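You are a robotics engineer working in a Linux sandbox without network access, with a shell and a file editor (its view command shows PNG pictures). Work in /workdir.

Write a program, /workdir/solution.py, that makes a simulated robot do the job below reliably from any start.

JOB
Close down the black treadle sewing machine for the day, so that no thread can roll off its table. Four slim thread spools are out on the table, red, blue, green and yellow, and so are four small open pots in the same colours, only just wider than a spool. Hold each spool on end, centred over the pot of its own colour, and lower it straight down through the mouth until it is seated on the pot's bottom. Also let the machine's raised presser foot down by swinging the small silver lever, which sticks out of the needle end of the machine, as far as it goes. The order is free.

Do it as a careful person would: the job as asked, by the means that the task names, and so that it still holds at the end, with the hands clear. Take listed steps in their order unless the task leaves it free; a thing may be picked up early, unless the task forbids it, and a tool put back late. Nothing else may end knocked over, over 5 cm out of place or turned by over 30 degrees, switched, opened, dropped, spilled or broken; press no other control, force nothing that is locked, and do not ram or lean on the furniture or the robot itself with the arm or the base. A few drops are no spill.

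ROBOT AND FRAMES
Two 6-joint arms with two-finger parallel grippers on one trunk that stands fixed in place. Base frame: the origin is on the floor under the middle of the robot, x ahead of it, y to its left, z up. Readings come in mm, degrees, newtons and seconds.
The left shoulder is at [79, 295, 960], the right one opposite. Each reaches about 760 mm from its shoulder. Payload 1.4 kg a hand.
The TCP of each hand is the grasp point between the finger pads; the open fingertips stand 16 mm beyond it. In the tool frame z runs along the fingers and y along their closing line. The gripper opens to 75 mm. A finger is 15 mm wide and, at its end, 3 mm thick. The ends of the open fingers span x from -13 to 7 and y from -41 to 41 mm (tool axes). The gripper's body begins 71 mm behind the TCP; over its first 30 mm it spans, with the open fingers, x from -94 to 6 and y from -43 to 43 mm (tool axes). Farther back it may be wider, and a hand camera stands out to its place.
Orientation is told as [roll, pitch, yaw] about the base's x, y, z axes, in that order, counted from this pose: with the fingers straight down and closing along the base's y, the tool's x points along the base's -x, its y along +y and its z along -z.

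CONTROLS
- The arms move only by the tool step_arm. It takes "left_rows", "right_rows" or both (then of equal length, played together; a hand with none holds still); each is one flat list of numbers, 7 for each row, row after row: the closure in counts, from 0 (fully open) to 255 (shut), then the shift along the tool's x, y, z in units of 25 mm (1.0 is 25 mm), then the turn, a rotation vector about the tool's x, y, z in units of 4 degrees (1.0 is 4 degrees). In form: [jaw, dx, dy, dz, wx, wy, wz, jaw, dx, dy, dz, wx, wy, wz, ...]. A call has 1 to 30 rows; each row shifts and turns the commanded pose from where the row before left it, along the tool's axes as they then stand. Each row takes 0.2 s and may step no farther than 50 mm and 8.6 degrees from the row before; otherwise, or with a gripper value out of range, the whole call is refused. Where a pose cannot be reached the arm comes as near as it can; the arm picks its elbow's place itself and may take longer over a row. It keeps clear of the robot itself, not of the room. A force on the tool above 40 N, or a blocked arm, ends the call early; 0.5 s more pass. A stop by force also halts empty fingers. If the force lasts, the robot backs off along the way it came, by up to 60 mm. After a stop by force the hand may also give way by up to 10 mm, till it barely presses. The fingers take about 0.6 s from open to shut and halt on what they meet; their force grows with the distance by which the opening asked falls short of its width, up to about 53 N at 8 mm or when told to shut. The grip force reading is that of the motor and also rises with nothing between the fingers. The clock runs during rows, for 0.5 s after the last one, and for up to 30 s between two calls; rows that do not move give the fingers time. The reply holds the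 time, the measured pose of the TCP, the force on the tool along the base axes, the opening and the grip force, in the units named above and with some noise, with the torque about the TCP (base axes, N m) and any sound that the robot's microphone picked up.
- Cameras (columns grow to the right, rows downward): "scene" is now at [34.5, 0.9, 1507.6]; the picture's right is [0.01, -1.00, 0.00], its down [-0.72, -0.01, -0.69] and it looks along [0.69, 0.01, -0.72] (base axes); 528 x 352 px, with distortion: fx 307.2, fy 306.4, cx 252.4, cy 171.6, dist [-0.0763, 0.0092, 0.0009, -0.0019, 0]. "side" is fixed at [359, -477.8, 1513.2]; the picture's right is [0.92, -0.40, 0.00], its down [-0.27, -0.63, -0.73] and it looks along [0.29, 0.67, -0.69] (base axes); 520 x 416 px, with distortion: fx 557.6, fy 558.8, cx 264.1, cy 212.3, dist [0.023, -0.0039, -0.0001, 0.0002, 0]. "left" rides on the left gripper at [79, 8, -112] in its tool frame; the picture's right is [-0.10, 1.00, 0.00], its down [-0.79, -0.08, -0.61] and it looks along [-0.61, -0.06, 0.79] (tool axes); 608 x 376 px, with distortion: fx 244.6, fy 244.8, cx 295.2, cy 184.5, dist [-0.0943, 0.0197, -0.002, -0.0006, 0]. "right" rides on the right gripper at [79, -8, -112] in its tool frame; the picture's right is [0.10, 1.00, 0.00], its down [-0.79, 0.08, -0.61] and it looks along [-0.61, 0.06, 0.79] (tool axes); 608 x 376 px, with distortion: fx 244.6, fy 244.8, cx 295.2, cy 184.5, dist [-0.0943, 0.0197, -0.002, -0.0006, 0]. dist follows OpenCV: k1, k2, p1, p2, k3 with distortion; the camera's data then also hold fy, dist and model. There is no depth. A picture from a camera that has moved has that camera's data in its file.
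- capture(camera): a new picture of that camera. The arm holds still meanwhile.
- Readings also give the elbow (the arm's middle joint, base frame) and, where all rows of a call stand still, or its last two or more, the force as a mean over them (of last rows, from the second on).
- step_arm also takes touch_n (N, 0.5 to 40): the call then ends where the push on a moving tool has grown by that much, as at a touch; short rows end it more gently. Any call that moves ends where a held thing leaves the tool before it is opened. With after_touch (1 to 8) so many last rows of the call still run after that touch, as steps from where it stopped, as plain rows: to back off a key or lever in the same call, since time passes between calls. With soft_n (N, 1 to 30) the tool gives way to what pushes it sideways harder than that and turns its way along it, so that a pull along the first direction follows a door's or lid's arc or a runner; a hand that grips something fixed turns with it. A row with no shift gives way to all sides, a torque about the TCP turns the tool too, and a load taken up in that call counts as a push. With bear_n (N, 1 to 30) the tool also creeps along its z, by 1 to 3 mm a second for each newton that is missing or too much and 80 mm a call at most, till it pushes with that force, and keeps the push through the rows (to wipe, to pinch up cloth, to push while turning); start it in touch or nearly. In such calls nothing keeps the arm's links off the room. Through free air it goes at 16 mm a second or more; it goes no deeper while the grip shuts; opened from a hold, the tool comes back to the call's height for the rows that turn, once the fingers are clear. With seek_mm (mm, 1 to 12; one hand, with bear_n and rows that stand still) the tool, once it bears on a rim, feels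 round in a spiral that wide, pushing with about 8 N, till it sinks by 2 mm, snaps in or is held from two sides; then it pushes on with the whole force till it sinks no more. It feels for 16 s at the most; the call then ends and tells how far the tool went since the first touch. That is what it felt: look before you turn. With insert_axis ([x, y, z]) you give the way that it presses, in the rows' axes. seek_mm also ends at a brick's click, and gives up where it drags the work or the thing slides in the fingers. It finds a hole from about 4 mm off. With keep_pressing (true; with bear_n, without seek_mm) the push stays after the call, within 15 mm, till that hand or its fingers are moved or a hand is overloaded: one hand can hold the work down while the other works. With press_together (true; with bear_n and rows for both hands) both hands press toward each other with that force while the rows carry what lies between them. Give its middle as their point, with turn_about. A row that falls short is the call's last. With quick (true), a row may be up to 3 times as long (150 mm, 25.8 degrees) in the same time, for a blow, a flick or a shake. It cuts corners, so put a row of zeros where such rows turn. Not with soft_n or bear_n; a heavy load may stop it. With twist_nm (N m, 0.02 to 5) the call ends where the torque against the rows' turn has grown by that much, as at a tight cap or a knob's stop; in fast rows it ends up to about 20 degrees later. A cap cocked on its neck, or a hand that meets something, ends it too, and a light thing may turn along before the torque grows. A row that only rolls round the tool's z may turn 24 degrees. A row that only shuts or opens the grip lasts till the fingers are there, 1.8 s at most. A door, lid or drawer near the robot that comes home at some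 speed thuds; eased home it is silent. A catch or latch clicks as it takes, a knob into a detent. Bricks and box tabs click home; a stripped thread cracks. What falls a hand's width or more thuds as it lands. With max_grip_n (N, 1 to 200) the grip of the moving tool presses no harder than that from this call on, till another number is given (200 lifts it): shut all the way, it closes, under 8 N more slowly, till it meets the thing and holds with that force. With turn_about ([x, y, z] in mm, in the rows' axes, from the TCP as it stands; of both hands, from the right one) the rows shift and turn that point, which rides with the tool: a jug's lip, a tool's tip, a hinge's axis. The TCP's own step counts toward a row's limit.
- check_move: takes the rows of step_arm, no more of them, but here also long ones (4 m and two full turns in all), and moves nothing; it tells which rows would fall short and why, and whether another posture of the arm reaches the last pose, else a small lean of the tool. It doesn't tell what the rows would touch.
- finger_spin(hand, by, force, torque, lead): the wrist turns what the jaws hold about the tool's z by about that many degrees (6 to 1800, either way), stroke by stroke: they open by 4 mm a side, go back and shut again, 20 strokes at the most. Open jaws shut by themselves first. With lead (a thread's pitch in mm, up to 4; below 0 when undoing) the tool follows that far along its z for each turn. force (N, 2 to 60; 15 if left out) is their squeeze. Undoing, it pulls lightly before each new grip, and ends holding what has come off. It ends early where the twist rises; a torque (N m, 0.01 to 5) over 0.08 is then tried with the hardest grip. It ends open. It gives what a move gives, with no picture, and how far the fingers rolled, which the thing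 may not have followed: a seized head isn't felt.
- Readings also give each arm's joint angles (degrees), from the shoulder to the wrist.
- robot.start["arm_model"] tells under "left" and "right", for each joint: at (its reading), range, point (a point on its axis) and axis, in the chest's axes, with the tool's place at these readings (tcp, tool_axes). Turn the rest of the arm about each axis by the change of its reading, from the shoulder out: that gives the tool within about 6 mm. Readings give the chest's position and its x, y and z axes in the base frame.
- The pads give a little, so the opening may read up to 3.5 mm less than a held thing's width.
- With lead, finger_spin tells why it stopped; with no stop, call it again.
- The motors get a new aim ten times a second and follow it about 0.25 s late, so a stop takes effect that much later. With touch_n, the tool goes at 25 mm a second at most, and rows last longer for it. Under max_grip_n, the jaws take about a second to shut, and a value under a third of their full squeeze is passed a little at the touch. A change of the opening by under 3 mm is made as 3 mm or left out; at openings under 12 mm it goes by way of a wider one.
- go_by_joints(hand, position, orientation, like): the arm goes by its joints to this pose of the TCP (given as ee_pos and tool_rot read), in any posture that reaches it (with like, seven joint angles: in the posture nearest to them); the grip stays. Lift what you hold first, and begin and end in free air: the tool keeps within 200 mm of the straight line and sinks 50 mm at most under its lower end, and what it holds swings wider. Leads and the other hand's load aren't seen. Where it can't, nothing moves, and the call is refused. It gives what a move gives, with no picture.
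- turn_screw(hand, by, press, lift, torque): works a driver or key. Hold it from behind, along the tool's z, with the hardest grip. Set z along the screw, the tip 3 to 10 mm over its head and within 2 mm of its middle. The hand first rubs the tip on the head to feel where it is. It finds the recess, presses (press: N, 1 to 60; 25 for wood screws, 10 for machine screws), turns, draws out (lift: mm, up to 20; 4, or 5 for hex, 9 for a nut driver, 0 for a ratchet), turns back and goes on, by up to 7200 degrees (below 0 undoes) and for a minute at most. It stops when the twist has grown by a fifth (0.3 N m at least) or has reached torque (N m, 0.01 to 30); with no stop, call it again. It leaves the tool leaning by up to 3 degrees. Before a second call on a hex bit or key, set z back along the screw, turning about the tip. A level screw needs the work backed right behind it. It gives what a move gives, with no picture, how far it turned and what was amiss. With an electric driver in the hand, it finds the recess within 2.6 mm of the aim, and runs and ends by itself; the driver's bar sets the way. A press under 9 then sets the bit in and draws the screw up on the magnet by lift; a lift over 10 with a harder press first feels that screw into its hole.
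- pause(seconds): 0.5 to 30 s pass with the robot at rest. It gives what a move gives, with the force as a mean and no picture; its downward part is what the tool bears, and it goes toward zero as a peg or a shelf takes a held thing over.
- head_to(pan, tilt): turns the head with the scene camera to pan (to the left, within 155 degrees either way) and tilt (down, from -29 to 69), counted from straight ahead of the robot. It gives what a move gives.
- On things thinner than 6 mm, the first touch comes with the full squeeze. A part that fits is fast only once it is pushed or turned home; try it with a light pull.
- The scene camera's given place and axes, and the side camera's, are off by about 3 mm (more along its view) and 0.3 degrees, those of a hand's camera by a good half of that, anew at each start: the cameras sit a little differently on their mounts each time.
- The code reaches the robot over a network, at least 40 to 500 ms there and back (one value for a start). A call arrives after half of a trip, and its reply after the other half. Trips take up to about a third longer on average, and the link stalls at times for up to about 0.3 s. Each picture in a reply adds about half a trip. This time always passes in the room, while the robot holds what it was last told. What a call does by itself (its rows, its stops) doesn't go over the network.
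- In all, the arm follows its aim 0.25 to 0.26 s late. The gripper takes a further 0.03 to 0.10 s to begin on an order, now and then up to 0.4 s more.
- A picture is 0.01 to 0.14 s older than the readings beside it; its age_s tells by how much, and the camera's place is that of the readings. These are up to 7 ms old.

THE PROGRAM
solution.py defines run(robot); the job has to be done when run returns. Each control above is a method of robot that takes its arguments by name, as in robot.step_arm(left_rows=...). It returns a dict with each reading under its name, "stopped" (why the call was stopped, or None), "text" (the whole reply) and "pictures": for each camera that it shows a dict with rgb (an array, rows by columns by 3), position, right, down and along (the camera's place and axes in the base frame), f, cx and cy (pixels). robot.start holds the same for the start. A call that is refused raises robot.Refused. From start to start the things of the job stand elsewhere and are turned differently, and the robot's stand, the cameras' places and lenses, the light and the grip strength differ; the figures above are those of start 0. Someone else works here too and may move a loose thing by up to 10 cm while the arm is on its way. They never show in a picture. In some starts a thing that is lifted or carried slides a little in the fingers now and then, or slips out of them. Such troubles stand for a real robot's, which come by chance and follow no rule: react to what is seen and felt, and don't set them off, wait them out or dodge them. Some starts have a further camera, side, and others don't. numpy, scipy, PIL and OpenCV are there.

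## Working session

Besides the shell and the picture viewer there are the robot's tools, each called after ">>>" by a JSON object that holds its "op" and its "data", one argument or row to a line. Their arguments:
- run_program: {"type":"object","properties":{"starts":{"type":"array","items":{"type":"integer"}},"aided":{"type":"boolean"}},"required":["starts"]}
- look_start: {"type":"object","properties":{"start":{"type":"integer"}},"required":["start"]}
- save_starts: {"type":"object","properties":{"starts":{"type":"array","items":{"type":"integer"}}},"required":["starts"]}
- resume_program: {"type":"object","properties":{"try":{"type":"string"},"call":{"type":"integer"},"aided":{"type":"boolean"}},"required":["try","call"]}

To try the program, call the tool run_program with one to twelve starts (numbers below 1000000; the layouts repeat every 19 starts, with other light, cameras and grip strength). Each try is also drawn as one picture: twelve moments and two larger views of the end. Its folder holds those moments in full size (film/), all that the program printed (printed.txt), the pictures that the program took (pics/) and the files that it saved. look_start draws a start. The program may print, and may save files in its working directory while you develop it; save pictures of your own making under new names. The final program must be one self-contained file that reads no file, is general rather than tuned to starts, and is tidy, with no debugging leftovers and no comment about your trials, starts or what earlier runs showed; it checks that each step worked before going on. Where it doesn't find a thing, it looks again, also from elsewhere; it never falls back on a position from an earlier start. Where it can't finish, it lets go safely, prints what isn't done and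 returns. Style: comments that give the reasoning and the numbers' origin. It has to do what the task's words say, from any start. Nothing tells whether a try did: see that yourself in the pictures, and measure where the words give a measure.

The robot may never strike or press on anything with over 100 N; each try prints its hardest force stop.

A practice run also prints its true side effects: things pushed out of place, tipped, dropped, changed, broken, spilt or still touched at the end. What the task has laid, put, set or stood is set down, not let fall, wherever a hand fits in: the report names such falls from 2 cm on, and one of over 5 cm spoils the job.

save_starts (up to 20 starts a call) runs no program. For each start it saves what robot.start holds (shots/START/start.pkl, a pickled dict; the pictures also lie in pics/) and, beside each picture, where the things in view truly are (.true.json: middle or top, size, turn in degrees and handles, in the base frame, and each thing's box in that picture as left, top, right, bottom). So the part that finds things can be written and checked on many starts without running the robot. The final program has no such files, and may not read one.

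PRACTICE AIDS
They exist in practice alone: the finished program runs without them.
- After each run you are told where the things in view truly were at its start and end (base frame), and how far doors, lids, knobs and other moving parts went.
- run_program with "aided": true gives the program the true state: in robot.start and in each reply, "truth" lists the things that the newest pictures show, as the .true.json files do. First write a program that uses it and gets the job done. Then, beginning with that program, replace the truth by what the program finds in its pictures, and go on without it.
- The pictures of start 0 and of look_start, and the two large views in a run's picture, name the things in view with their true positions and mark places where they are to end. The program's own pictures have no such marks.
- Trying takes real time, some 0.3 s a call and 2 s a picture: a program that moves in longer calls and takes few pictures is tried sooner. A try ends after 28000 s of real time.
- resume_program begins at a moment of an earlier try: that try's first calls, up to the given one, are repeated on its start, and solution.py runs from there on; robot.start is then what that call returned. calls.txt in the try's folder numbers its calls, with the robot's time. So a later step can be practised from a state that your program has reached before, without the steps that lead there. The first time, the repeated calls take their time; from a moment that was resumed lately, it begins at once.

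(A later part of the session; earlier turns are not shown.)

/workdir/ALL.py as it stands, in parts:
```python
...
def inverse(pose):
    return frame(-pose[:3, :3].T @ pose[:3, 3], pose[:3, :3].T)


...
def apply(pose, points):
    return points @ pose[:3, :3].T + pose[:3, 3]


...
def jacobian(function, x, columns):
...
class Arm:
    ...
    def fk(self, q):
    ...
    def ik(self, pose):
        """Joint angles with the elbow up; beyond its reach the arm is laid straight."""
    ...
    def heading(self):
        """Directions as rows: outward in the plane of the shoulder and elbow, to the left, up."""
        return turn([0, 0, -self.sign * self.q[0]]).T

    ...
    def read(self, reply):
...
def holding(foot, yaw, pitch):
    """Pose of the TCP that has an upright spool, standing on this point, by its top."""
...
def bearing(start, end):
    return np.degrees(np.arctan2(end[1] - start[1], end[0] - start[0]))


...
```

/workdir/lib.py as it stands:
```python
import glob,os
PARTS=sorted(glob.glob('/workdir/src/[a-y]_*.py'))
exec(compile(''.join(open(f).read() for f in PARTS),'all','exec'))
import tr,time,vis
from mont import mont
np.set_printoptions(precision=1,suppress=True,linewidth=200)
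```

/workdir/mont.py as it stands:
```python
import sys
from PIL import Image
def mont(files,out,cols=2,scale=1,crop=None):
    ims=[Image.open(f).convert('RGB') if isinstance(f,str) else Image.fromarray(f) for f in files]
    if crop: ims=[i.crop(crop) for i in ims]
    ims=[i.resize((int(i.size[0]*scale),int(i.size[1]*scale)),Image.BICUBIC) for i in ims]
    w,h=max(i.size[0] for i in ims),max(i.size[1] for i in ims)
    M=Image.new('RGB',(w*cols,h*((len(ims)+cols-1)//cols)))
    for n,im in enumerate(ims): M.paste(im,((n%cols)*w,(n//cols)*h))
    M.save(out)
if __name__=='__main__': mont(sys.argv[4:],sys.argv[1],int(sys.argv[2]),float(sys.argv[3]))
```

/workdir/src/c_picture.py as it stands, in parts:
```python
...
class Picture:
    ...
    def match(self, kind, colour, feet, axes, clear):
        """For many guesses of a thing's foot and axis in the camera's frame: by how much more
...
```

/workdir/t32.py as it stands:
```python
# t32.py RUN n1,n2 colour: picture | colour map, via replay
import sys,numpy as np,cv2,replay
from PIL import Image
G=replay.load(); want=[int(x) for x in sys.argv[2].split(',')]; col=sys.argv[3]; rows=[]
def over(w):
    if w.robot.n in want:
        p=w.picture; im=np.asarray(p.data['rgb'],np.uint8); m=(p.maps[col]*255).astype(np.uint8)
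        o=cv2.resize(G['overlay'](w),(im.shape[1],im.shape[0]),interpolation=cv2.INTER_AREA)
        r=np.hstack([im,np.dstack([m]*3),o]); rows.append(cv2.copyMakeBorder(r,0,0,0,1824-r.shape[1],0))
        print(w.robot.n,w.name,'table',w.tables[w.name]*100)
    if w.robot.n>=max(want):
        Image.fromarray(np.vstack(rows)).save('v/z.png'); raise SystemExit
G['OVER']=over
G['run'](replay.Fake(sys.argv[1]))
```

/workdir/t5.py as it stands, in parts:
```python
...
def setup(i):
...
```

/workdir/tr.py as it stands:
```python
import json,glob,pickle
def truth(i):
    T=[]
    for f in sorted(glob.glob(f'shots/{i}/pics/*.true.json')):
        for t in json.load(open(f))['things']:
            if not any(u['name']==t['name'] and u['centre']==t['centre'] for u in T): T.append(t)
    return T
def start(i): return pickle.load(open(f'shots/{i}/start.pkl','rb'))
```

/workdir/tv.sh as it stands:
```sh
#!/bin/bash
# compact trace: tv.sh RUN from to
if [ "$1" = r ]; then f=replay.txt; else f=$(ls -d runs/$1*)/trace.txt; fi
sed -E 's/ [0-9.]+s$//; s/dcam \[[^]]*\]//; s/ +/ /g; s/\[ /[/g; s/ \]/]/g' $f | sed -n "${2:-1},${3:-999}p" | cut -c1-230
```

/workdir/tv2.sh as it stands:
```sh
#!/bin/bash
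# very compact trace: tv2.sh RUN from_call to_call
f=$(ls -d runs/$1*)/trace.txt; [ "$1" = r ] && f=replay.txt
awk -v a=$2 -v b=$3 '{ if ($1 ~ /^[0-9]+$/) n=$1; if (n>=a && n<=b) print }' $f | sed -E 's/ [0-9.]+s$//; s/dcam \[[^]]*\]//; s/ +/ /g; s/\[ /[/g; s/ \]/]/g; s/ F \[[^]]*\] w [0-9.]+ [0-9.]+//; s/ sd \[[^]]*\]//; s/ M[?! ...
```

```bash
cd /workdir
OMP_NUM_THREADS=1 timeout 570 python3 ol.py 016_start40 016_start42 016_start44 016_start45 016_start49 016_start50 2>&1 | grep -v DRIFT | cut -c1-150 | tail -26
```

```text
016_start40 29 n 1 err [ 0.7 -0.1 -0.2] sd [0. 0. 0.] tilt true-est -0.6 moved [] pot [41] unseen 1 inhand range [2.  2.5 1. ]
016_start40 75 n 2 err [-0.3  0.2 -0.7] sd [0.1 0.1 0.4] tilt true-est -0.2 moved [] pot [90] unseen 2 inhand range [1.  1.5 0.8]
016_start40 120 n 2 err [-0.2  0.2 -0.8] sd [0.  0.2 0.2] tilt true-est 0.3 moved [] pot [] unseen 1 inhand range [4.  2.1 2.1]
016_start40 171 n 3 err [ 0.4  0.  -1.7] sd [0.2 0.2 0.2] tilt true-est -1.1 moved [] pot [189] unseen 2 inhand range [1.7 1.5 2. ]
016_start42 28 n 3 err [-0.5  1.1 -0.9] sd [0.1 0.4 0.3] tilt true-est -0.3 moved [] pot [] unseen 2 inhand range [3.6 1.7 1.6]
016_start42 76 n 2 err [ 0.1 -0.9 -0.3] sd [0.1 0.  0.3] tilt true-est 0.1 moved [] pot [] unseen 2 inhand range [2.1 1.6 2. ]
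016_start42 126 n 2 err [-0.7  0.5 -0.4] sd [0.2 0.  0.2] tilt true-est 0.1 moved [] pot [] unseen 2 inhand range [1.7 1.  2. ]
016_start42 177 n 1 err [ 0.1  0.1 -2. ] sd [0. 0. 0.] tilt true-est -0.5 moved [] pot [189] unseen 2 inhand range [2.  1.5 1.7]
016_start44 29 n 1 err [-0.6 -0.1 -0.4] sd [0. 0. 0.] tilt true-est -0.2 moved [] pot [] unseen 2 inhand range [2.3 2.2 1.2]
016_start44 71 n 1 err [ 0.1 -0.5 -0.6] sd [0. 0. 0.] tilt true-est 0.1 moved [] pot [] unseen 2 inhand range [3.1 2.7 1.9]
016_start44 113 n 2 err [-0.2 -0.3 -0.5] sd [0.3 0.2 0.2] tilt true-est 0.5 moved [] pot [] unseen 2 inhand range [1.3 2.4 1.5]
016_start44 161 n 4 err [-1.2 -0.2 -1.2] sd [0.1 0.1 0.9] tilt true-est -1.0 moved [161] pot [] unseen 1 inhand range [3.5 3.1 3.6]
016_start45 29 n 1 err [ 0.2  0.2 -1. ] sd [0. 0. 0.] tilt true-est -1.0 moved [41] pot [] unseen 1 inhand range [2.4 2.1 1.9]
016_start45 71 n 1 err [-0.3  0.5 -0.5] sd [0. 0. 0.] tilt true-est -0.5 moved [] pot [] unseen 2 inhand range [3.  2.9 2.6]
016_start45 114 n 1 err [ 1.2 -1.  -0. ] sd [0. 0. 0.] tilt true-est -0.5 moved [] pot [126] unseen 2 inhand range [1.6 1.7 1.8]
016_start45 159 n 2 err [ 0.6  0.7 -0.8] sd [0.4 0.6 0. ] tilt true-est 0.6 moved [] pot [] unseen 2 inhand range [2.7 2.  1.9]
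016_start49 29 n 3 err [-1.2 -0.3  0.3] sd [0.4 0.1 0.3] tilt true-est -0.4 moved [53] pot [] unseen 1 inhand range [2.2 2.8 2.8]
016_start49 78 n 2 err [-0.2  0.7 -1.2] sd [0.2 0.1 0.1] tilt true-est 0.6 moved [] pot [] unseen 2 inhand range [1.7 1.9 1.3]
016_start49 124 n 3 err [-0.1 -0.8 -0.4] sd [0.5 0.6 0.2] tilt true-est -0.4 moved [142] pot [] unseen 2 inhand range [3.1 3.3 1.8]
016_start49 173 n 1 err [-0.2 -1.5 -1.5] sd [0. 0. 0.] tilt true-est -0.2 moved [] pot [] unseen 2 inhand range [0.8 3.4 3.4]
016_start50 32 n 1 err [-0.2 -0.8 -1. ] sd [0. 0. 0.] tilt true-est -0.7 moved [] pot [] unseen 2 inhand range [2.1 2.4 1.5]
016_start50 78 n 6 err [-0.9 -0.7 -0. ] sd [0.3 0.3 0.3] tilt true-est -0.4 moved [] pot [] unseen 1 inhand range [3.  1.5 2.5]
016_start50 151 n 2 err [ 0.3  0.1 -0.3] sd [0.1 0.1 0.2] tilt true-est 0.0 moved [] pot [] unseen 3 inhand range [1.7 1.1 1.4]
016_start50 197 n 2 err [-0.8  0.3  0.6] sd [0.  0.3 0. ] tilt true-est 0.3 moved [] pot [] unseen 2 inhand range [2.8 1.7 1.5]
mean [-0.33 -0.1  -0.59 -0.24] sd [0.63 0.65 0.69 0.6 ] rms [0.71 0.66 0.9  0.65]
```

>>> {"op": "run_program", "data": {
  "starts": [60008,9090,5150,6263,7377,8481,9595,10609,11713,12827]
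}}

```text
start 60008: the program ran to its end; ended at 436 s after 237 calls; force stops 0; side effects: none; picture: runs/022_start60008/film.png
truly, at the start (base frame, mm): thread spool middle [472.0, 190.0, 788.0], turned 123.0 degrees; bead pot middle [416.0, 129.0, 779.0], turned 161.0 degrees; thread spool middle [577.0, 95.0, 788.0], turned 170.0 degrees; bead pot middle [512.0, 65.0, 779.0], turned 14.0 degrees; thread spool middle [628.0, 41.0, 788.0], turned 120.0 degrees; bead pot middle [571.0, -17.0, 779.0], turned 90.0 degrees; thread spool middle [719.0, -23.0, 788.0], turned 177.0 degrees; bead pot middle [699.0, -76.0, 779.0], turned -64.0 degrees; treadle machine foot lever middle [687.0, 194.0, 847.0], turned to 50.0 degrees (shut 0.0, open 50.0); tied bundle middle [436.0, 461.0, 798.0], turned -45.0 degrees; red sash middle [254.0, 347.0, 727.0], its own corners [[176.0, 344.0, 605.0], [292.0, 226.0, 761.0], [386.0, 294.0, 762.0], [258.0, 421.0, 627.0]], 54% lying open; pattern box middle [618.0, 519.0, 812.0], turned -45.0 degrees
truly, at the end (base frame, mm): thread spool middle [412.0, 131.0, 792.0], turned 114.0 degrees; bead pot middle [412.0, 131.0, 779.0], turned 160.0 degrees; thread spool middle [507.0, 67.0, 792.0], turned 162.0 degrees; bead pot middle [507.0, 67.0, 779.0], turned 20.0 degrees; thread spool middle [563.0, -12.0, 792.0], turned 118.0 degrees; bead pot middle [562.0, -12.0, 779.0], turned 92.0 degrees; thread spool middle [693.0, -78.0, 792.0], turned 168.0 degrees; bead pot middle [692.0, -78.0, 779.0], turned -65.0 degrees; treadle machine foot lever middle [681.0, 189.0, 885.0], turned to 0.0 degrees (shut 0.0, open 50.0); tied bundle middle [436.0, 461.0, 798.0], turned -45.0 degrees; red sash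 middle [254.0, 347.0, 727.0], its own corners [[176.0, 344.0, 605.0], [292.0, 226.0, 761.0], [386.0, 294.0, 762.0], [258.0, 421.0, 627.0]], 54% lying open; pattern box middle [618.0, 519.0, 812.0], turned -45.0 degrees
truly, parts that move: treadle machine foot lever turns from 0 (shut) to 50 (open) degrees: 50 at the start, -0 to 50 on the way, 0 at the end; treadle machine needle bar slides from 0 (shut) to 28 (open) mm: 0 at the start, 0 to 0 on the way, 0 at the end; treadle machine presser foot slides from 0 (shut) to 12 (open) mm: 11.5 at the start, 0 to 11.5 on the way, 0 at the end; treadle machine stitch dial turns from 0 (shut) to 140 (open) degrees: 0 at the start, 0 to 0 on the way, 0 at the end

start 9090: the program ran to its end; ended at 380 s after 228 calls; force stops 0; side effects: none; picture: runs/022_start9090/film.png
truly, at the start (base frame, mm): thread spool middle [463.0, 166.0, 788.0], turned 158.0 degrees; bead pot middle [433.0, 106.0, 779.0], turned -79.0 degrees; thread spool middle [581.0, 106.0, 788.0], turned 28.0 degrees; bead pot middle [525.0, 55.0, 779.0], turned 26.0 degrees; thread spool middle [622.0, 57.0, 788.0], turned -45.0 degrees; bead pot middle [575.0, 19.0, 779.0], turned 170.0 degrees; thread spool middle [672.0, 31.0, 788.0], turned 50.0 degrees; bead pot middle [692.0, -78.0, 779.0], turned -49.0 degrees; treadle machine foot lever middle [687.0, 194.0, 847.0], turned to 50.0 degrees (shut 0.0, open 50.0); red sash middle [254.0, 347.0, 727.0], its own corners [[176.0, 344.0, 605.0], [292.0, 226.0, 761.0], [386.0, 294.0, 762.0], [258.0, 421.0, 627.0]], 54% lying open; tied bundle middle [436.0, 461.0, 798.0], turned -45.0 degrees; treadle machine needle bar middle [718.0, 173.0, 881.0], slid to 0.0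 (shut 0.0, open 28.0); rag ball middle [709.0, 328.0, 799.0], turned -45.0 degrees
truly, at the end (base frame, mm): thread spool middle [424.0, 110.0, 792.0], turned 153.0 degrees; bead pot middle [423.0, 110.0, 779.0], turned -74.0 degrees; thread spool middle [524.0, 60.0, 792.0], turned 20.0 degrees; bead pot middle [524.0, 60.0, 779.0], turned 29.0 degrees; thread spool middle [571.0, 23.0, 792.0], turned -41.0 degrees; bead pot middle [570.0, 23.0, 779.0], turned 176.0 degrees; thread spool middle [683.0, -80.0, 792.0], turned 42.0 degrees; bead pot middle [683.0, -80.0, 779.0], turned -46.0 degrees; treadle machine foot lever middle [681.0, 189.0, 885.0], turned to 0.0 degrees (shut 0.0, open 50.0); tied bundle middle [436.0, 461.0, 798.0], turned -45.0 degrees; red sash middle [254.0, 347.0, 727.0], its own corners [[176.0, 344.0, 605.0], [292.0, 226.0, 761.0], [386.0, 294.0, 762.0], [258.0, 421.0, 627.0]], 54% lying open; pattern box middle [618.0, 519.0, 812.0], turned -45.0 degrees
truly, parts that move: treadle machine foot lever turns from 0 (shut) to 50 (open) degrees: 50 at the start, -0 to 50 on the way, 0 at the end; treadle machine needle bar slides from 0 (shut) to 28 (open) mm: 0 at the start, 0 to 0 on the way, 0 at the end; treadle machine presser foot slides from 0 (shut) to 12 (open) mm: 11.5 at the start, 0 to 11.5 on the way, 0 at the end; treadle machine stitch dial turns from 0 (shut) to 140 (open) degrees: 0 at the start, 0 to 0 on the way, 0 at the end

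start 5150: the program ran to its end; ended at 375 s after 228 calls; force stops 0; side effects: none; picture: runs/022_start5150/film.png
truly, at the start (base frame, mm): thread spool middle [473.0, 98.0, 788.0], turned 24.0 degrees; bead pot middle [443.0, 35.0, 779.0], turned -114.0 degrees; thread spool middle [537.0, 46.0, 788.0], turned 12.0 degrees; bead pot middle [513.0, -5.0, 779.0], turned 85.0 degrees; thread spool middle [598.0, -8.0, 788.0], turned 88.0 degrees; bead pot middle [580.0, -66.0, 779.0], turned 173.0 degrees; thread spool middle [673.0, -100.0, 788.0], turned -13.0 degrees; bead pot middle [653.0, -165.0, 779.0], turned -96.0 degrees; treadle machine foot lever middle [687.0, 124.0, 847.0], turned to 50.0 degrees (shut 0.0, open 50.0); red sash middle [254.0, 277.0, 727.0], its own corners [[176.0, 273.0, 605.0], [292.0, 156.0, 761.0], [386.0, 224.0, 762.0], [258.0, 350.0, 627.0]], 54% lying open; tied bundle middle [436.0, 390.0, 798.0], turned -45.0 degrees
truly, at the end (base frame, mm): thread spool middle [441.0, 34.0, 792.0], turned 14.0 degrees; bead pot middle [441.0, 35.0, 779.0], turned -113.0 degrees; thread spool middle [506.0, -8.0, 792.0], turned 8.0 degrees; bead pot middle [505.0, -8.0, 779.0], turned 89.0 degrees; thread spool middle [573.0, -71.0, 792.0], turned 83.0 degrees; bead pot middle [573.0, -71.0, 779.0], turned 177.0 degrees; thread spool middle [650.0, -166.0, 792.0], turned -21.0 degrees; bead pot middle [650.0, -166.0, 779.0], turned -96.0 degrees; treadle machine foot lever middle [681.0, 118.0, 885.0], turned to 0.0 degrees (shut 0.0, open 50.0); tied bundle middle [436.0, 390.0, 798.0], turned -45.0 degrees; red sash middle [254.0, 277.0, 727.0], its own corners [[176.0, 273.0, 605.0], [292.0, 156.0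, 761.0], [386.0, 224.0, 762.0], [258.0, 350.0, 627.0]], 54% lying open; pattern box middle [618.0, 449.0, 812.0], turned -45.0 degrees
truly, parts that move: treadle machine foot lever turns from 0 (shut) to 50 (open) degrees: 50 at the start, -0 to 50 on the way, 0 at the end; treadle machine needle bar slides from 0 (shut) to 28 (open) mm: 0 at the start, 0 to 0 on the way, 0 at the end; treadle machine presser foot slides from 0 (shut) to 12 (open) mm: 11.5 at the start, 0 to 11.5 on the way, 0 at the end; treadle machine stitch dial turns from 0 (shut) to 140 (open) degrees: 0 at the start, 0 to 0 on the way, 0 at the end

start 6263: the program ran to its end; ended at 418 s after 244 calls; force stops 0; side effects: none; picture: runs/022_start6263/film.png
truly, at the start (base frame, mm): thread spool middle [592.0, 94.0, 788.0], turned -15.0 degrees; bead pot middle [513.0, 110.0, 779.0], turned -142.0 degrees; thread spool middle [585.0, 18.0, 788.0], turned -13.0 degrees; bead pot middle [476.0, 15.0, 779.0], turned 2.0 degrees; thread spool middle [587.0, -124.0, 788.0], turned 40.0 degrees; bead pot middle [510.0, -87.0, 779.0], turned -99.0 degrees; thread spool middle [550.0, -223.0, 788.0], turned -145.0 degrees; bead pot middle [494.0, -205.0, 779.0], turned -67.0 degrees; treadle machine foot lever middle [723.0, -48.0, 847.0], turned to 50.0 degrees (shut 0.0, open 50.0); thread cop middle [509.0, -368.0, 921.0], turned -90.0 degrees; thread cop middle [510.0, -363.0, 876.0], turned -90.0 degrees; thread cop middle [554.0, -346.0, 921.0], turned -90.0 degrees; thread cop middle [511.0, -359.0, 831.0], turned -90.0 degrees; thread cop middle [558.0, -348.0, 876.0], turned -90.0 degrees; tall plastic jar middle [538.0, -370.0, 887.0], turned -90.0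 degrees; thread cop middle [551.0, -396.0, 921.0], turned -90.0 degrees
truly, at the end (base frame, mm): thread spool middle [504.0, 113.0, 792.0], turned -19.0 degrees; bead pot middle [504.0, 113.0, 779.0], turned -148.0 degrees; thread spool middle [470.0, 18.0, 792.0], turned -20.0 degrees; bead pot middle [470.0, 19.0, 779.0], turned 0.0 degrees; thread spool middle [504.0, -88.0, 792.0], turned 44.0 degrees; bead pot middle [504.0, -89.0, 779.0], turned -95.0 degrees; thread spool middle [488.0, -204.0, 792.0], turned -140.0 degrees; bead pot middle [488.0, -204.0, 779.0], turned -65.0 degrees; treadle machine foot lever middle [715.0, -48.0, 885.0], turned to 0.0 degrees (shut 0.0, open 50.0); thread cop middle [509.0, -368.0, 921.0], turned -90.0 degrees; thread cop middle [510.0, -363.0, 876.0], turned -90.0 degrees; thread cop middle [554.0, -346.0, 921.0], turned -90.0 degrees; thread cop middle [511.0, -359.0, 831.0], turned -90.0 degrees; thread cop middle [551.0, -396.0, 921.0], turned -90.0 degrees; tall plastic jar middle [538.0, -370.0, 887.0], turned -90.0 degrees; thread cop middle [546.0, -397.0, 876.0], turned -90.0 degrees
truly, parts that move: treadle machine foot lever turns from 0 (shut) to 50 (open) degrees: 50 at the start, -0 to 50 on the way, 0 at the end; treadle machine needle bar slides from 0 (shut) to 28 (open) mm: 0 at the start, 0 to 0 on the way, 0 at the end; treadle machine presser foot slides from 0 (shut) to 12 (open) mm: 11.5 at the start, 0 to 11.5 on the way, 0 at the end; treadle machine stitch dial turns from 0 (shut) to 140 (open) degrees: 0 at the start, 0 to 0 on the way, 0 at the end

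start 7377: the program ran to its end; ended at 402 s after 239 calls; force stops 0; side effects: none; picture: runs/022_start7377/film.png
truly, at the start (base frame, mm): thread spool middle [457.0, 185.0, 788.0], turned 90.0 degrees; bead pot middle [410.0, 133.0, 779.0], turned -87.0 degrees; thread spool middle [576.0, 125.0, 788.0], turned 33.0 degrees; bead pot middle [516.0, 94.0, 779.0], turned -47.0 degrees; thread spool middle [626.0, 43.0, 788.0], turned 11.0 degrees; bead pot middle [553.0, 36.0, 779.0], turned -94.0 degrees; thread spool middle [667.0, -33.0, 788.0], turned -87.0 degrees; bead pot middle [677.0, -107.0, 779.0], turned 148.0 degrees; treadle machine foot lever middle [686.0, 194.0, 847.0], turned to 50.0 degrees (shut 0.0, open 50.0); red sash middle [254.0, 347.0, 727.0], its own corners [[176.0, 344.0, 605.0], [292.0, 226.0, 761.0], [386.0, 294.0, 762.0], [258.0, 421.0, 627.0]], 54% lying open; tied bundle middle [436.0, 461.0, 798.0], turned -45.0 degrees
truly, at the end (base frame, mm): thread spool middle [412.0, 129.0, 792.0], turned 84.0 degrees; bead pot middle [412.0, 129.0, 779.0], turned -89.0 degrees; thread spool middle [511.0, 97.0, 792.0], turned 29.0 degrees; bead pot middle [511.0, 97.0, 779.0], turned -45.0 degrees; thread spool middle [546.0, 38.0, 792.0], turned 7.0 degrees; bead pot middle [546.0, 38.0, 779.0], turned -94.0 degrees; thread spool middle [668.0, -109.0, 792.0], turned -110.0 degrees; bead pot middle [668.0, -109.0, 779.0], turned 148.0 degrees; treadle machine foot lever middle [681.0, 189.0, 885.0], turned to 0.0 degrees (shut 0.0, open 50.0); tied bundle middle [436.0, 461.0, 798.0], turned -45.0 degrees; red sash middle [254.0, 347.0, 727.0], its own corners [[176.0, 344.0, 605.0], [292.0, 226.0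, 761.0], [386.0, 294.0, 762.0], [258.0, 421.0, 627.0]], 54% lying open; pattern box middle [618.0, 519.0, 812.0], turned -45.0 degrees
truly, parts that move: treadle machine foot lever turns from 0 (shut) to 50 (open) degrees: 50 at the start, -0 to 50 on the way, 0 at the end; treadle machine needle bar slides from 0 (shut) to 28 (open) mm: 0 at the start, 0 to 0 on the way, 0 at the end; treadle machine presser foot slides from 0 (shut) to 12 (open) mm: 11.5 at the start, 0 to 11.5 on the way, 0 at the end; treadle machine stitch dial turns from 0 (shut) to 140 (open) degrees: 0 at the start, 0 to 0 on the way, 0 at the end

start 8481: the program ran to its end; ended at 436 s after 274 calls; force stops 0; side effects: none; picture: runs/022_start8481/film.png
truly, at the start (base frame, mm): thread spool middle [507.0, 148.0, 788.0], turned 174.0 degrees; bead pot middle [438.0, 156.0, 779.0], turned 176.0 degrees; thread spool middle [571.0, 113.0, 788.0], turned -75.0 degrees; bead pot middle [528.0, 62.0, 779.0], turned -123.0 degrees; thread spool middle [619.0, 83.0, 788.0], turned 163.0 degrees; bead pot middle [591.0, 40.0, 779.0], turned 25.0 degrees; thread spool middle [687.0, -21.0, 788.0], turned -158.0 degrees; bead pot middle [680.0, -107.0, 779.0], turned 95.0 degrees; treadle machine foot lever middle [687.0, 194.0, 847.0], turned to 50.0 degrees (shut 0.0, open 50.0); tied bundle middle [436.0, 461.0, 798.0], turned -45.0 degrees; red sash middle [254.0, 347.0, 727.0], its own corners [[176.0, 344.0, 605.0], [292.0, 226.0, 761.0], [386.0, 294.0, 762.0], [258.0, 421.0, 627.0]], 54% lying open; pattern box middle [618.0, 519.0, 812.0], turned -45.0 degrees
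truly, at the end (base frame, mm): thread spool middle [452.0, 155.0, 792.0], turned 169.0 degrees; bead pot middle [451.0, 155.0, 779.0], turned 178.0 degrees; thread spool middle [526.0, 64.0, 792.0], turned -82.0 degrees; bead pot middle [526.0, 65.0, 779.0], turned -125.0 degrees; thread spool middle [586.0, 34.0, 792.0], turned -168.0 degrees; bead pot middle [585.0, 34.0, 779.0], turned 20.0 degrees; thread spool middle [673.0, -106.0, 792.0], turned -161.0 degrees; bead pot middle [673.0, -106.0, 779.0], turned 98.0 degrees; treadle machine foot lever middle [681.0, 189.0, 885.0], turned to 0.0 degrees (shut 0.0, open 50.0); tied bundle middle [436.0, 461.0, 798.0], turned -45.0 degrees; red sash middle [254.0, 347.0, 727.0], its own corners [[176.0, 344.0, 605.0], [292.0, 226.0, 761.0], [386.0, 294.0, 762.0], [258.0, 421.0, 627.0]], 54% lying open
truly, parts that move: treadle machine foot lever turns from 0 (shut) to 50 (open) degrees: 50 at the start, -0 to 50 on the way, 0 at the end; treadle machine needle bar slides from 0 (shut) to 28 (open) mm: 0 at the start, 0 to 0 on the way, 0 at the end; treadle machine presser foot slides from 0 (shut) to 12 (open) mm: 11.5 at the start, 0 to 11.5 on the way, 0 at the end; treadle machine stitch dial turns from 0 (shut) to 140 (open) degrees: 0 at the start, 0 to 0 on the way, 0 at the end

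start 9595: the program ran to its end; ended at 407 s after 240 calls; force stops 0; side effects: none; picture: runs/022_start9595/film.png
truly, at the start (base frame, mm): thread spool middle [457.0, 155.0, 788.0], turned -41.0 degrees; bead pot middle [434.0, 107.0, 779.0], turned -101.0 degrees; thread spool middle [509.0, 122.0, 788.0], turned -67.0 degrees; bead pot middle [484.0, 57.0, 779.0], turned 20.0 degrees; thread spool middle [601.0, 78.0, 788.0], turned 122.0 degrees; bead pot middle [569.0, 5.0, 779.0], turned -110.0 degrees; thread spool middle [655.0, -121.0, 788.0], turned -65.0 degrees; bead pot middle [731.0, -64.0, 779.0], turned -143.0 degrees; treadle machine foot lever middle [687.0, 194.0, 847.0], turned to 50.0 degrees (shut 0.0, open 50.0); red sash middle [254.0, 347.0, 727.0], its own corners [[176.0, 344.0, 605.0], [292.0, 226.0, 761.0], [386.0, 294.0, 762.0], [258.0, 421.0, 627.0]], 54% lying open; tied bundle middle [436.0, 461.0, 798.0], turned -45.0 degrees
truly, at the end (base frame, mm): thread spool middle [431.0, 110.0, 792.0], turned -89.0 degrees; bead pot middle [431.0, 110.0, 779.0], turned -100.0 degrees; thread spool middle [478.0, 61.0, 792.0], turned -87.0 degrees; bead pot middle [478.0, 61.0, 779.0], turned 23.0 degrees; thread spool middle [560.0, 10.0, 792.0], turned 114.0 degrees; bead pot middle [560.0, 10.0, 779.0], turned -114.0 degrees; thread spool middle [723.0, -67.0, 792.0], turned -68.0 degrees; bead pot middle [723.0, -67.0, 779.0], turned -139.0 degrees; treadle machine foot lever middle [681.0, 189.0, 885.0], turned to 0.0 degrees (shut 0.0, open 50.0); tied bundle middle [436.0, 461.0, 798.0], turned -45.0 degrees; red sash middle [254.0, 347.0, 727.0], its own corners [[176.0, 344.0, 605.0], [292.0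, 226.0, 761.0], [386.0, 294.0, 762.0], [258.0, 421.0, 627.0]], 54% lying open; pattern box middle [618.0, 519.0, 812.0], turned -45.0 degrees
truly, parts that move: treadle machine foot lever turns from 0 (shut) to 50 (open) degrees: 50 at the start, -0 to 50 on the way, 0 at the end; treadle machine needle bar slides from 0 (shut) to 28 (open) mm: 0 at the start, 0 to 0 on the way, 0 at the end; treadle machine presser foot slides from 0 (shut) to 12 (open) mm: 11.5 at the start, 0 to 11.5 on the way, 0 at the end; treadle machine stitch dial turns from 0 (shut) to 140 (open) degrees: 0 at the start, 0 to 0 on the way, 0 at the end

start 10609: the program ran to its end; ended at 603 s after 327 calls; force stops 0; side effects: none; picture: runs/022_start10609/film.png
truly, at the start (base frame, mm): thread spool middle [507.0, 148.0, 788.0], turned 174.0 degrees; bead pot middle [438.0, 156.0, 779.0], turned 176.0 degrees; thread spool middle [571.0, 113.0, 788.0], turned -75.0 degrees; bead pot middle [527.0, 62.0, 779.0], turned -122.0 degrees; thread spool middle [619.0, 84.0, 788.0], turned 163.0 degrees; bead pot middle [591.0, 40.0, 779.0], turned 25.0 degrees; thread spool middle [687.0, -20.0, 788.0], turned -158.0 degrees; bead pot middle [680.0, -107.0, 779.0], turned 95.0 degrees; treadle machine foot lever middle [686.0, 194.0, 847.0], turned to 50.0 degrees (shut 0.0, open 50.0); red sash middle [254.0, 347.0, 727.0], its own corners [[176.0, 344.0, 605.0], [292.0, 226.0, 761.0], [386.0, 294.0, 762.0], [258.0, 421.0, 627.0]], 54% lying open; tied bundle middle [436.0, 461.0, 798.0], turned -45.0 degrees
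truly, at the end (base frame, mm): thread spool middle [455.0, 165.0, 792.0], turned 170.0 degrees; bead pot middle [455.0, 165.0, 779.0], turned 169.0 degrees; thread spool middle [522.0, 64.0, 792.0], turned -83.0 degrees; bead pot middle [522.0, 64.0, 779.0], turned -122.0 degrees; thread spool middle [585.0, 38.0, 792.0], turned -169.0 degrees; bead pot middle [585.0, 38.0, 779.0], turned 22.0 degrees; thread spool middle [671.0, -110.0, 792.0], turned -164.0 degrees; bead pot middle [670.0, -110.0, 779.0], turned 99.0 degrees; treadle machine foot lever middle [681.0, 189.0, 885.0], turned to 0.0 degrees (shut 0.0, open 50.0); tied bundle middle [436.0, 461.0, 798.0], turned -45.0 degrees; red sash middle [254.0, 347.0, 727.0], its own corners [[176.0, 344.0, 605.0], [292.0, 226.0, 761.0], [386.0, 294.0, 762.0], [258.0, 421.0, 627.0]], 54% lying open
truly, parts that move: treadle machine foot lever turns from 0 (shut) to 50 (open) degrees: 50 at the start, -0 to 50 on the way, 0 at the end; treadle machine needle bar slides from 0 (shut) to 28 (open) mm: 0 at the start, 0 to 0 on the way, 0 at the end; treadle machine presser foot slides from 0 (shut) to 12 (open) mm: 11.5 at the start, 0 to 11.5 on the way, 0 at the end; treadle machine stitch dial turns from 0 (shut) to 140 (open) degrees: 0 at the start, 0 to 0 on the way, 0 at the end

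start 11713: the program ran to its end; ended at 548 s after 236 calls; force stops 0; side effects: none; picture: runs/022_start11713/film.png
truly, at the start (base frame, mm): thread spool middle [506.0, 192.0, 788.0], turned 74.0 degrees; bead pot middle [458.0, 120.0, 779.0], turned 101.0 degrees; thread spool middle [569.0, 93.0, 788.0], turned 26.0 degrees; bead pot middle [508.0, 81.0, 779.0], turned 94.0 degrees; thread spool middle [622.0, 57.0, 788.0], turned -45.0 degrees; bead pot middle [593.0, 16.0, 779.0], turned -9.0 degrees; thread spool middle [693.0, -114.0, 788.0], turned -167.0 degrees; bead pot middle [653.0, -70.0, 779.0], turned -68.0 degrees; treadle machine foot lever middle [686.0, 194.0, 847.0], turned to 50.0 degrees (shut 0.0, open 50.0); tied bundle middle [436.0, 461.0, 798.0], turned -45.0 degrees; red sash middle [254.0, 347.0, 727.0], its own corners [[176.0, 344.0, 605.0], [292.0, 226.0, 761.0], [386.0, 294.0, 762.0], [258.0, 421.0, 627.0]], 54% lying open; pattern box middle [618.0, 519.0, 812.0], turned -45.0 degrees
truly, at the end (base frame, mm): thread spool middle [453.0, 122.0, 792.0], turned 63.0 degrees; bead pot middle [453.0, 122.0, 779.0], turned 97.0 degrees; thread spool middle [503.0, 83.0, 792.0], turned 19.0 degrees; bead pot middle [502.0, 83.0, 779.0], turned 94.0 degrees; thread spool middle [589.0, 16.0, 792.0], turned -45.0 degrees; bead pot middle [589.0, 16.0, 779.0], turned -11.0 degrees; thread spool middle [648.0, -74.0, 792.0], turned -132.0 degrees; bead pot middle [647.0, -74.0, 779.0], turned -71.0 degrees; treadle machine foot lever middle [681.0, 189.0, 885.0], turned to -0.0 degrees (shut 0.0, open 50.0); tied bundle middle [436.0, 461.0, 798.0], turned -45.0 degrees; red sash middle [254.0,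 347.0, 727.0], its own corners [[176.0, 344.0, 605.0], [292.0, 226.0, 761.0], [386.0, 294.0, 762.0], [258.0, 421.0, 627.0]], 54% lying open; pattern box middle [618.0, 519.0, 812.0], turned -45.0 degrees
truly, parts that move: treadle machine foot lever turns from 0 (shut) to 50 (open) degrees: 50 at the start, -0 to 50 on the way, -0 at the end; treadle machine needle bar slides from 0 (shut) to 28 (open) mm: 0 at the start, 0 to 0 on the way, 0 at the end; treadle machine presser foot slides from 0 (shut) to 12 (open) mm: 11.5 at the start, 0 to 11.5 on the way, 0 at the end; treadle machine stitch dial turns from 0 (shut) to 140 (open) degrees: 0 at the start, 0 to 0 on the way, 0 at the end

start 12827: the program ran to its end; ended at 488 s after 237 calls; force stops 0; side effects: none; picture: runs/022_start12827/film.png
truly, at the start (base frame, mm): thread spool middle [490.0, 193.0, 788.0], turned -165.0 degrees; bead pot middle [463.0, 117.0, 779.0], turned -174.0 degrees; thread spool middle [559.0, 140.0, 788.0], turned 7.0 degrees; bead pot middle [495.0, 57.0, 779.0], turned -45.0 degrees; thread spool middle [639.0, 33.0, 788.0], turned 30.0 degrees; bead pot middle [579.0, 8.0, 779.0], turned 42.0 degrees; thread spool middle [665.0, -61.0, 788.0], turned 41.0 degrees; bead pot middle [721.0, -83.0, 779.0], turned 156.0 degrees; treadle machine foot lever middle [687.0, 194.0, 847.0], turned to 50.0 degrees (shut 0.0, open 50.0); red sash middle [254.0, 347.0, 727.0], its own corners [[176.0, 344.0, 605.0], [292.0, 226.0, 761.0], [386.0, 294.0, 762.0], [258.0, 421.0, 627.0]], 54% lying open; tied bundle middle [436.0, 461.0, 798.0], turned -45.0 degrees; treadle machine needle bar middle [718.0, 173.0, 881.0], slid to 0.0 (shut 0.0, open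 28.0); rag ball middle [709.0, 328.0, 799.0], turned -45.0 degrees
truly, at the end (base frame, mm): thread spool middle [461.0, 115.0, 792.0], turned -174.0 degrees; bead pot middle [461.0, 116.0, 779.0], turned -173.0 degrees; thread spool middle [491.0, 58.0, 792.0], turned -4.0 degrees; bead pot middle [491.0, 59.0, 779.0], turned -47.0 degrees; thread spool middle [575.0, 13.0, 792.0], turned 45.0 degrees; bead pot middle [575.0, 14.0, 779.0], turned 41.0 degrees; thread spool middle [711.0, -86.0, 792.0], turned 31.0 degrees; bead pot middle [711.0, -86.0, 779.0], turned 160.0 degrees; treadle machine foot lever middle [681.0, 189.0, 885.0], turned to 0.0 degrees (shut 0.0, open 50.0); tied bundle middle [436.0, 461.0, 798.0], turned -45.0 degrees; red sash middle [254.0, 347.0, 727.0], its own corners [[176.0, 344.0, 605.0], [292.0, 226.0, 761.0], [386.0, 294.0, 762.0], [258.0, 421.0, 627.0]], 54% lying open; pattern box middle [618.0, 519.0, 812.0], turned -45.0 degrees
truly, parts that move: treadle machine foot lever turns from 0 (shut) to 50 (open) degrees: 50 at the start, -0 to 50 on the way, 0 at the end; treadle machine needle bar slides from 0 (shut) to 28 (open) mm: 0 at the start, 0 to 0 on the way, 0 at the end; treadle machine presser foot slides from 0 (shut) to 12 (open) mm: 11.5 at the start, 0 to 11.5 on the way, 0 at the end; treadle machine stitch dial turns from 0 (shut) to 140 (open) degrees: 0 at the start, 0 to 0 on the way, 0 at the end
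```

```bash
cd /workdir; cat runs/022*/printed.txt | sort | uniq -c; grep -c TROUBLE runs/022*/trace.txt | tr '\n' ' '; echo; ./tv.sh 022_start10609 1 500 | grep -n "==" | tr '\n' ';' | cut -c1-1500; echo; ./tv2.sh 022_start10609 22 90 's/ (rs|bs|gs|ys|bp|gp|yp)[?!]?[0-9]+\/[0-9]+//g; s/inhand.*//'
```

```text
runs/022_start10609/trace.txt:0 runs/022_start11713/trace.txt:0 runs/022_start12827/trace.txt:0 runs/022_start5150/trace.txt:0 runs/022_start60008/trace.txt:0 runs/022_start6263/trace.txt:0 runs/022_start7377/trace.txt:0 runs/022_start8481/trace.txt:0 runs/022_start9090/trace.txt:0 runs/022_start9595/trace.txt:0 
1:== clear_hands;6:== survey;15:== take left red spool -18.8 30;34:== put left red spool red pot;39:== enter left red spool red pot;117:== confirm_seated red spool ['left', 'right'];123:== take left blue spool -20.3 30;141:== put left blue spool blue pot;146:== enter left blue spool blue pot;188:== confirm_seated blue spool ['left', 'right'];194:== take right yellow spool 23.2 55;216:== put right yellow spool yellow pot;221:== enter right yellow spool yellow pot;242:== confirm_seated yellow spool ['right', 'left'];248:== take right green spool 27.0 55;266:== put right green spool green pot;272:== enter right green spool green pot;302:== confirm_seated green spool ['right', 'left'];305:== lower_foot;316:== grip_lever left (-48, np.int64(-1), np.int64(8));327:== swing_lever left (-48, np.int64(-1), np.int64(8));345:== clear_hands;351:== survey;

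22 step L 11 t44 [504.1, 155.1, 835.0] 
23 LOOK left rp46/47 
24 step L 11 t47 [504.7, 154.5, 807.2] 
25 LOOK left rp82/90 
26 LOOK right rp89/89 
27 step L 7 {'max_grip_n': 22} t52 [504.9, 154.4, 807.1] 
28 step L 18 t56 [505.0, 155.2, 870.2] 
29 LOOK left | rel [67.3 11.5 23.8] tilt [0.2 0.9] 
30 LOOK right rp89/89 | rel [67.9 11.5 23.5] tilt [-0.2 0.9] 
== put left red spool red pot
31 go_b L 0 t59 [505.0, 155.0, 870.0] 
32 step L 24 t64 [437.2, 164.5, 868.9] 
33 LOOK left rp89/130 | rel [0.8 -0.2 22.4] tilt [-0.1 -0.9] 
34 LOOK right rp89/89 | rel [0.6 -0.2 22.4] tilt [0. -0.9] 
== enter left red spool red pot
35 step L 15 t69 [437.6, 165.7, 853.3] 
36 LOOK left rp95/127 | rel [7. 0.8 10.9] tilt [-7.8 -0.2] 
37 LOOK right rp85/85 | rel [7.3 0.8 11.] tilt [-8.1 -0.2] 
38 step L 8 t73 [436.8, 165.1, 851.2] 
39 LOOK left rp87/123 | rel [6.8 0. 8.9] tilt [-7.9 -0.] 
40 LOOK right rp81/81 | rel [6.8 0. 9.1] tilt [-8.1 -0.] 
41 step L 12 t77 [438.6, 163.3, 842.1] 
42 step L 13 t81 [430.4, 167.2, 841.5] 
43 step L 10 t84 [437.1, 163.0, 840.8] 
44 LOOK left rp57/99 | rel [7.2 -2.1 -1.4] tilt [-7.9 1.] 
45 LOOK right rp38/52 MOVED ['rp'] | rel [6.5 -7. -1.4] tilt [-8.1 1.] 
46 step L 7 t87 [436.7, 162.5, 850.8] 
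47 step L 8 t90 [436.9, 168.6, 848.8] 
48 LOOK left rp105/132 MOVED ['rp'] | rel [14.5 -11.1 5.5] tilt [-6.8 -0.2] 
49 LOOK right rp70/70 | rel [14. -11.1 5.7] tilt [-6.7 -0.2] 
50 step L 10 t94 [431.7, 180.4, 851.3] 
51 LOOK left rp97/123 | rel [6.3 -2. 8.8] tilt [-7.4 0.3] 
52 LOOK right rp77/77 | rel [6. -1.9 9.] tilt [-7.2 0.3] 
53 step L 11 t98 [431.6, 181.6, 852.1] 
54 LOOK left rp102/123 | rel [5.7 -0.2 9.6] tilt [-7.3 -0.3] 
55 LOOK right rp78/78 | rel [5.6 -0.2 9.6] tilt [-7.2 -0.4] 
56 step L 14 t103 [433.7, 179.5, 842.7] 
57 step L 12 t106 [427.3, 181.2, 842.6] 
58 step L 11 t109 [434.6, 179.5, 842.1] 
59 LOOK left rp90/114 | rel [2. -1.5 -0.3] tilt [-7.2 0.2] 
60 LOOK right rp65/65 | rel [1.8 -1.5 -0.2] tilt [-7.2 0.2] 
61 step L 7 t113 [435.6, 179.3, 852.1] 
62 step L 6 t115 [437.4, 181.8, 847.2] 
63 LOOK left rp89/116 | rel [3. 1.5 4.3] tilt [-6.7 0.] 
64 LOOK right rp74/74 | rel [2.9 1.5 4.5] tilt [-6.7 -0.] 
65 step L 8 t118 [437.8, 180.8, 845.7] 
66 LOOK left rp94/115 | rel [3.4 0.7 2.7] tilt [-6.5 0.2] 
67 LOOK right rp72/72 | rel [3. 0.8 2.8] tilt [-6.2 0.2] 
68 step L 10 t122 [440.4, 179.9, 842.4] 
69 step L 11 t126 [433.7, 182.2, 843.2] 
70 step L 11 t128 [439.5, 180.0, 843.1] 
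71 LOOK left rp91/112 | rel [-1.6 1.6 0.6] tilt [-6.7 0.1] 
72 LOOK right rp72/72 | rel [-1.6 1.6 0.7] tilt [-6.9 0.1] 
73 step L 7 t132 [438.3, 179.9, 850.2] 
74 step L 7 t134 [442.3, 177.1, 848.8] 
75 LOOK left rp96/115 | rel [1.3 0.4 6.2] tilt [-6.8 -0.3] 
76 LOOK right rp75/75 | rel [1.2 0.4 6.4] tilt [-6.8 -0.3] 
77 step L 8 t138 [442.3, 176.6, 847.9] 
78 LOOK left rp94/115 | rel [1.4 -0.4 5.5] tilt [-6.6 0.1] 
79 LOOK right rp75/75 | rel [1.4 -0.4 5.5] tilt [-6.7 0.1] 
80 step L 13 t143 [447.8, 174.0, 842.4] 
81 step L 12 t146 [440.4, 176.0, 842.5] 
82 step L 11 t149 [445.4, 174.0, 842.3] 
83 LOOK left rp102/113 | rel [1.3 -1. 0.4] tilt [-7.4 0.5] 
84 LOOK right rp70/70 | rel [1.2 -1. 0.4] tilt [-7.3 0.5] 
85 step L 7 t152 [445.0, 174.9, 849.4] 
86 step L 7 t154 [447.6, 174.4, 848.1] 
87 LOOK left rp100/115 | rel [2.7 -0.4 5.7] tilt [-6.9 0.1] 
88 LOOK right rp75/75 | rel [2.4 -0.4 5.9] tilt [-6.8 0.] 
89 step L 12 t159 [451.1, 172.0, 842.4] 
90 step L 11 t162 [445.1, 173.9, 842.4] 
```

```bash
cd /workdir && cat > t43.py <<'E'
# attempts per insertion
import sys,glob,re,numpy as np,collections
S=collections.defaultdict(list)
for f in sorted(sum((glob.glob(f'runs/{a}*/trace.txt') for a in sys.argv[1:]),[])):
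    L=open(f).read().split('\n'); i=0
    for i,l in enumerate(L):
        m=re.match(r'== take (\w+) (\w+) spool (\S+) (\d+)',l)
        if m: cur=m.groups()
        if l.startswith('== enter'):
            j=i+1; seq=''
            while not L[j].startswith(('==','   est','TROUBLE')): seq+='s' if ' step ' in L[j] else 'L'; j+=1
            n=len(re.findall('sssL',seq)); S[(cur[0],int(cur[3])//10*10)].append(n)
for k in sorted(S): print(k,len(S[k]),'mean %.2f'%np.mean(S[k]),sorted(collections.Counter(S[k]).items()))
E
python3 t43.py 016 019 022; cat > t44.py <<'E'
from t5 import *
import lib
job=None
w=setup(7); 
for side,p,pitch in (('left',[438,156,800],30),('left',[520,60,800],30),('left',[580,20,800],40),('right',[590,40,800],55),('right',[690,-100,800],55)):
    arm=w.arms[side]; p=np.array(p,float); pose=holding(p,bearing(arm.base,p),pitch+7); q=arm.ik(pose); arm.q=q; pt=apply(inverse(pose),p)
    J=np.degrees(jacobian(lambda v:arm.heading()@apply(arm.fk(v),pt)/1000,q,range(6))[1]); C=1000*J/arm.STIFFNESS@J.T
    print(side,p,pitch,q.round(),C.round(1).tolist())
E
python3 t44.py
```

```text
('left', 30) 59 mean 1.24 [(1, 50), (2, 7), (3, 1), (6, 1)]
('left', 40) 15 mean 1.00 [(1, 15)]
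('right', 30) 9 mean 1.22 [(1, 8), (3, 1)]
('right', 40) 4 mean 1.00 [(1, 4)]
('right', 50) 28 mean 1.04 [(1, 27), (2, 1)]
('right', 60) 7 mean 1.14 [(1, 6), (2, 1)]
left [438. 156. 800.] 30 [ 21.  14. 124.   5.  90.   0.] [[10.0, -0.0, 5.5], [-0.0, 7.1, 0.0], [5.5, 0.0, 4.4]]
left [520.  60. 800.] 30 [28. 36. 91. 16. 90. -0.] [[9.5, 0.0, 5.7], [0.0, 8.4, 0.0], [5.7, 0.0, 5.8]]
left [580.  20. 800.] 40 [28. 45. 81.  7. 90.  0.] [[8.1, 0.0, 6.6], [0.0, 9.3, 0.0], [6.6, 0.0, 8.2]]
right [590.  40. 800.] 55 [ 33.  48.  87. -17.  90.  -0.] [[5.9, -0.0, 7.0], [-0.0, 9.6, -0.0], [7.0, -0.0, 10.7]]
right [ 690. -100.  800.] 55 [ 18.  55.  75. -11.  90.  -0.] [[5.7, -0.0, 7.0], [-0.0, 10.1, -0.0], [7.0, -0.0, 11.3]]
```

```bash
cd /workdir && ls runs/022_start10609 runs/022_start10609/film | head -30; for r in runs/022*; do echo $r $(grep -m1 "   est" $r/trace.txt | sed -E 's/ 760\. ?//g; s/\.[0-9]?//g; s/ +/ /g' | cut -c1-140); done; grep -h MOVED runs/022*/trace.txt | grep -o "MOVED \[[^]]*\]" | sort | uniq -c
```

```text
runs/022_start10609:
calls.txt
film
film.png
log.pkl
pics
printed.txt
solution.py
trace.txt

runs/022_start10609/film:
00_0s.png
01_11s.png
02_64s.png
03_90s.png
04_115s.png
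05_165s.png
06_207s.png
07_293s.png
08_367s.png
09_458s.png
10_602s.png
11_603s.png
runs/022_start10609 est rs[509 146] bs[574 112] gs[622 82] ys[688 -20] rp[440 154] bp[531 60] gp[595 37] yp[ 684 -109 ] M [719 215] jar [ 790 -168 ]
runs/022_start11713 est rs[501 189] bs[564 91 ] gs[617 54] ys[ 682 -112 ] rp[454 118] bp[503 78] gp[588 14] yp[648 -71] M [711 213] jar [ 772 -164 ]
runs/022_start12827 est rs[498 190] bs[566 138 ] gs[647 31] ys[672 -61] rp[471 114] bp[504 54] gp[588 5] yp[729 -84] M [724 214] jar [ 790 -164 ]
runs/022_start5150 est rs[480 99] bs[544 46] gs[607 -7] ys[682 -99] rp[450 34] bp[521 -4] gp[588 -66] yp[ 662 -165 ] M [724 147] jar [ 796 -240 ]
runs/022_start60008 est rs[472 191 ] bs[576 96] gs[628 42] ys[718 -21] rp[417 130] bp[512 66] gp[571 -15] yp[699 -74] M [717 216] jar [ 778 -162 ]
runs/022_start6263 est rs[586 92 ] bs[579 17] gs[ 581 -123 ] ys[ 540 -219 ] rp[507 107 ] bp[470 13] gp[504 -87] yp[ 488 -203 ] M [750 -53 ] jar [ 528 -364 ]
runs/022_start7377 est rs[451 189] bs[568 129] gs[620 48 ] ys[657 -25] rp[404 137] bp[509 98] gp[545 40] yp[ 668 -101 ] M [708 220] jar [ 768 -158 ]
runs/022_start8481 est rs[510 148] bs[575 113] gs[625 83] ys[691 -19] rp[442 156] bp[532 62] gp[596 39] yp[ 684 -106 ] M [721 216] jar [ 788 -164 ]
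runs/022_start9090 est rs[467 168] bs[586 108] gs[626 59] ys[676 34] rp[438 108] bp[529 57] gp[579 21] yp[697 -75] M [721 218] jar [ 784 -160 ]
runs/022_start9595 est rs[460 152] bs[511 119] gs[602 75] ys[ 657 -121 ] rp[437 105] bp[486 54] gp[571 2] yp[732 -66] M [718 213] jar [ 780 -164 ]
      3 MOVED ['bp']
      4 MOVED ['bs']
      3 MOVED ['gp']
      1 MOVED ['gs', 'gp', 'yp']
      3 MOVED ['gs']
      3 MOVED ['rp']
      1 MOVED ['rs']
      5 MOVED ['yp']
      1 MOVED ['ys', 'gp']
      1 MOVED ['ys', 'yp']
      3 MOVED ['ys']
```

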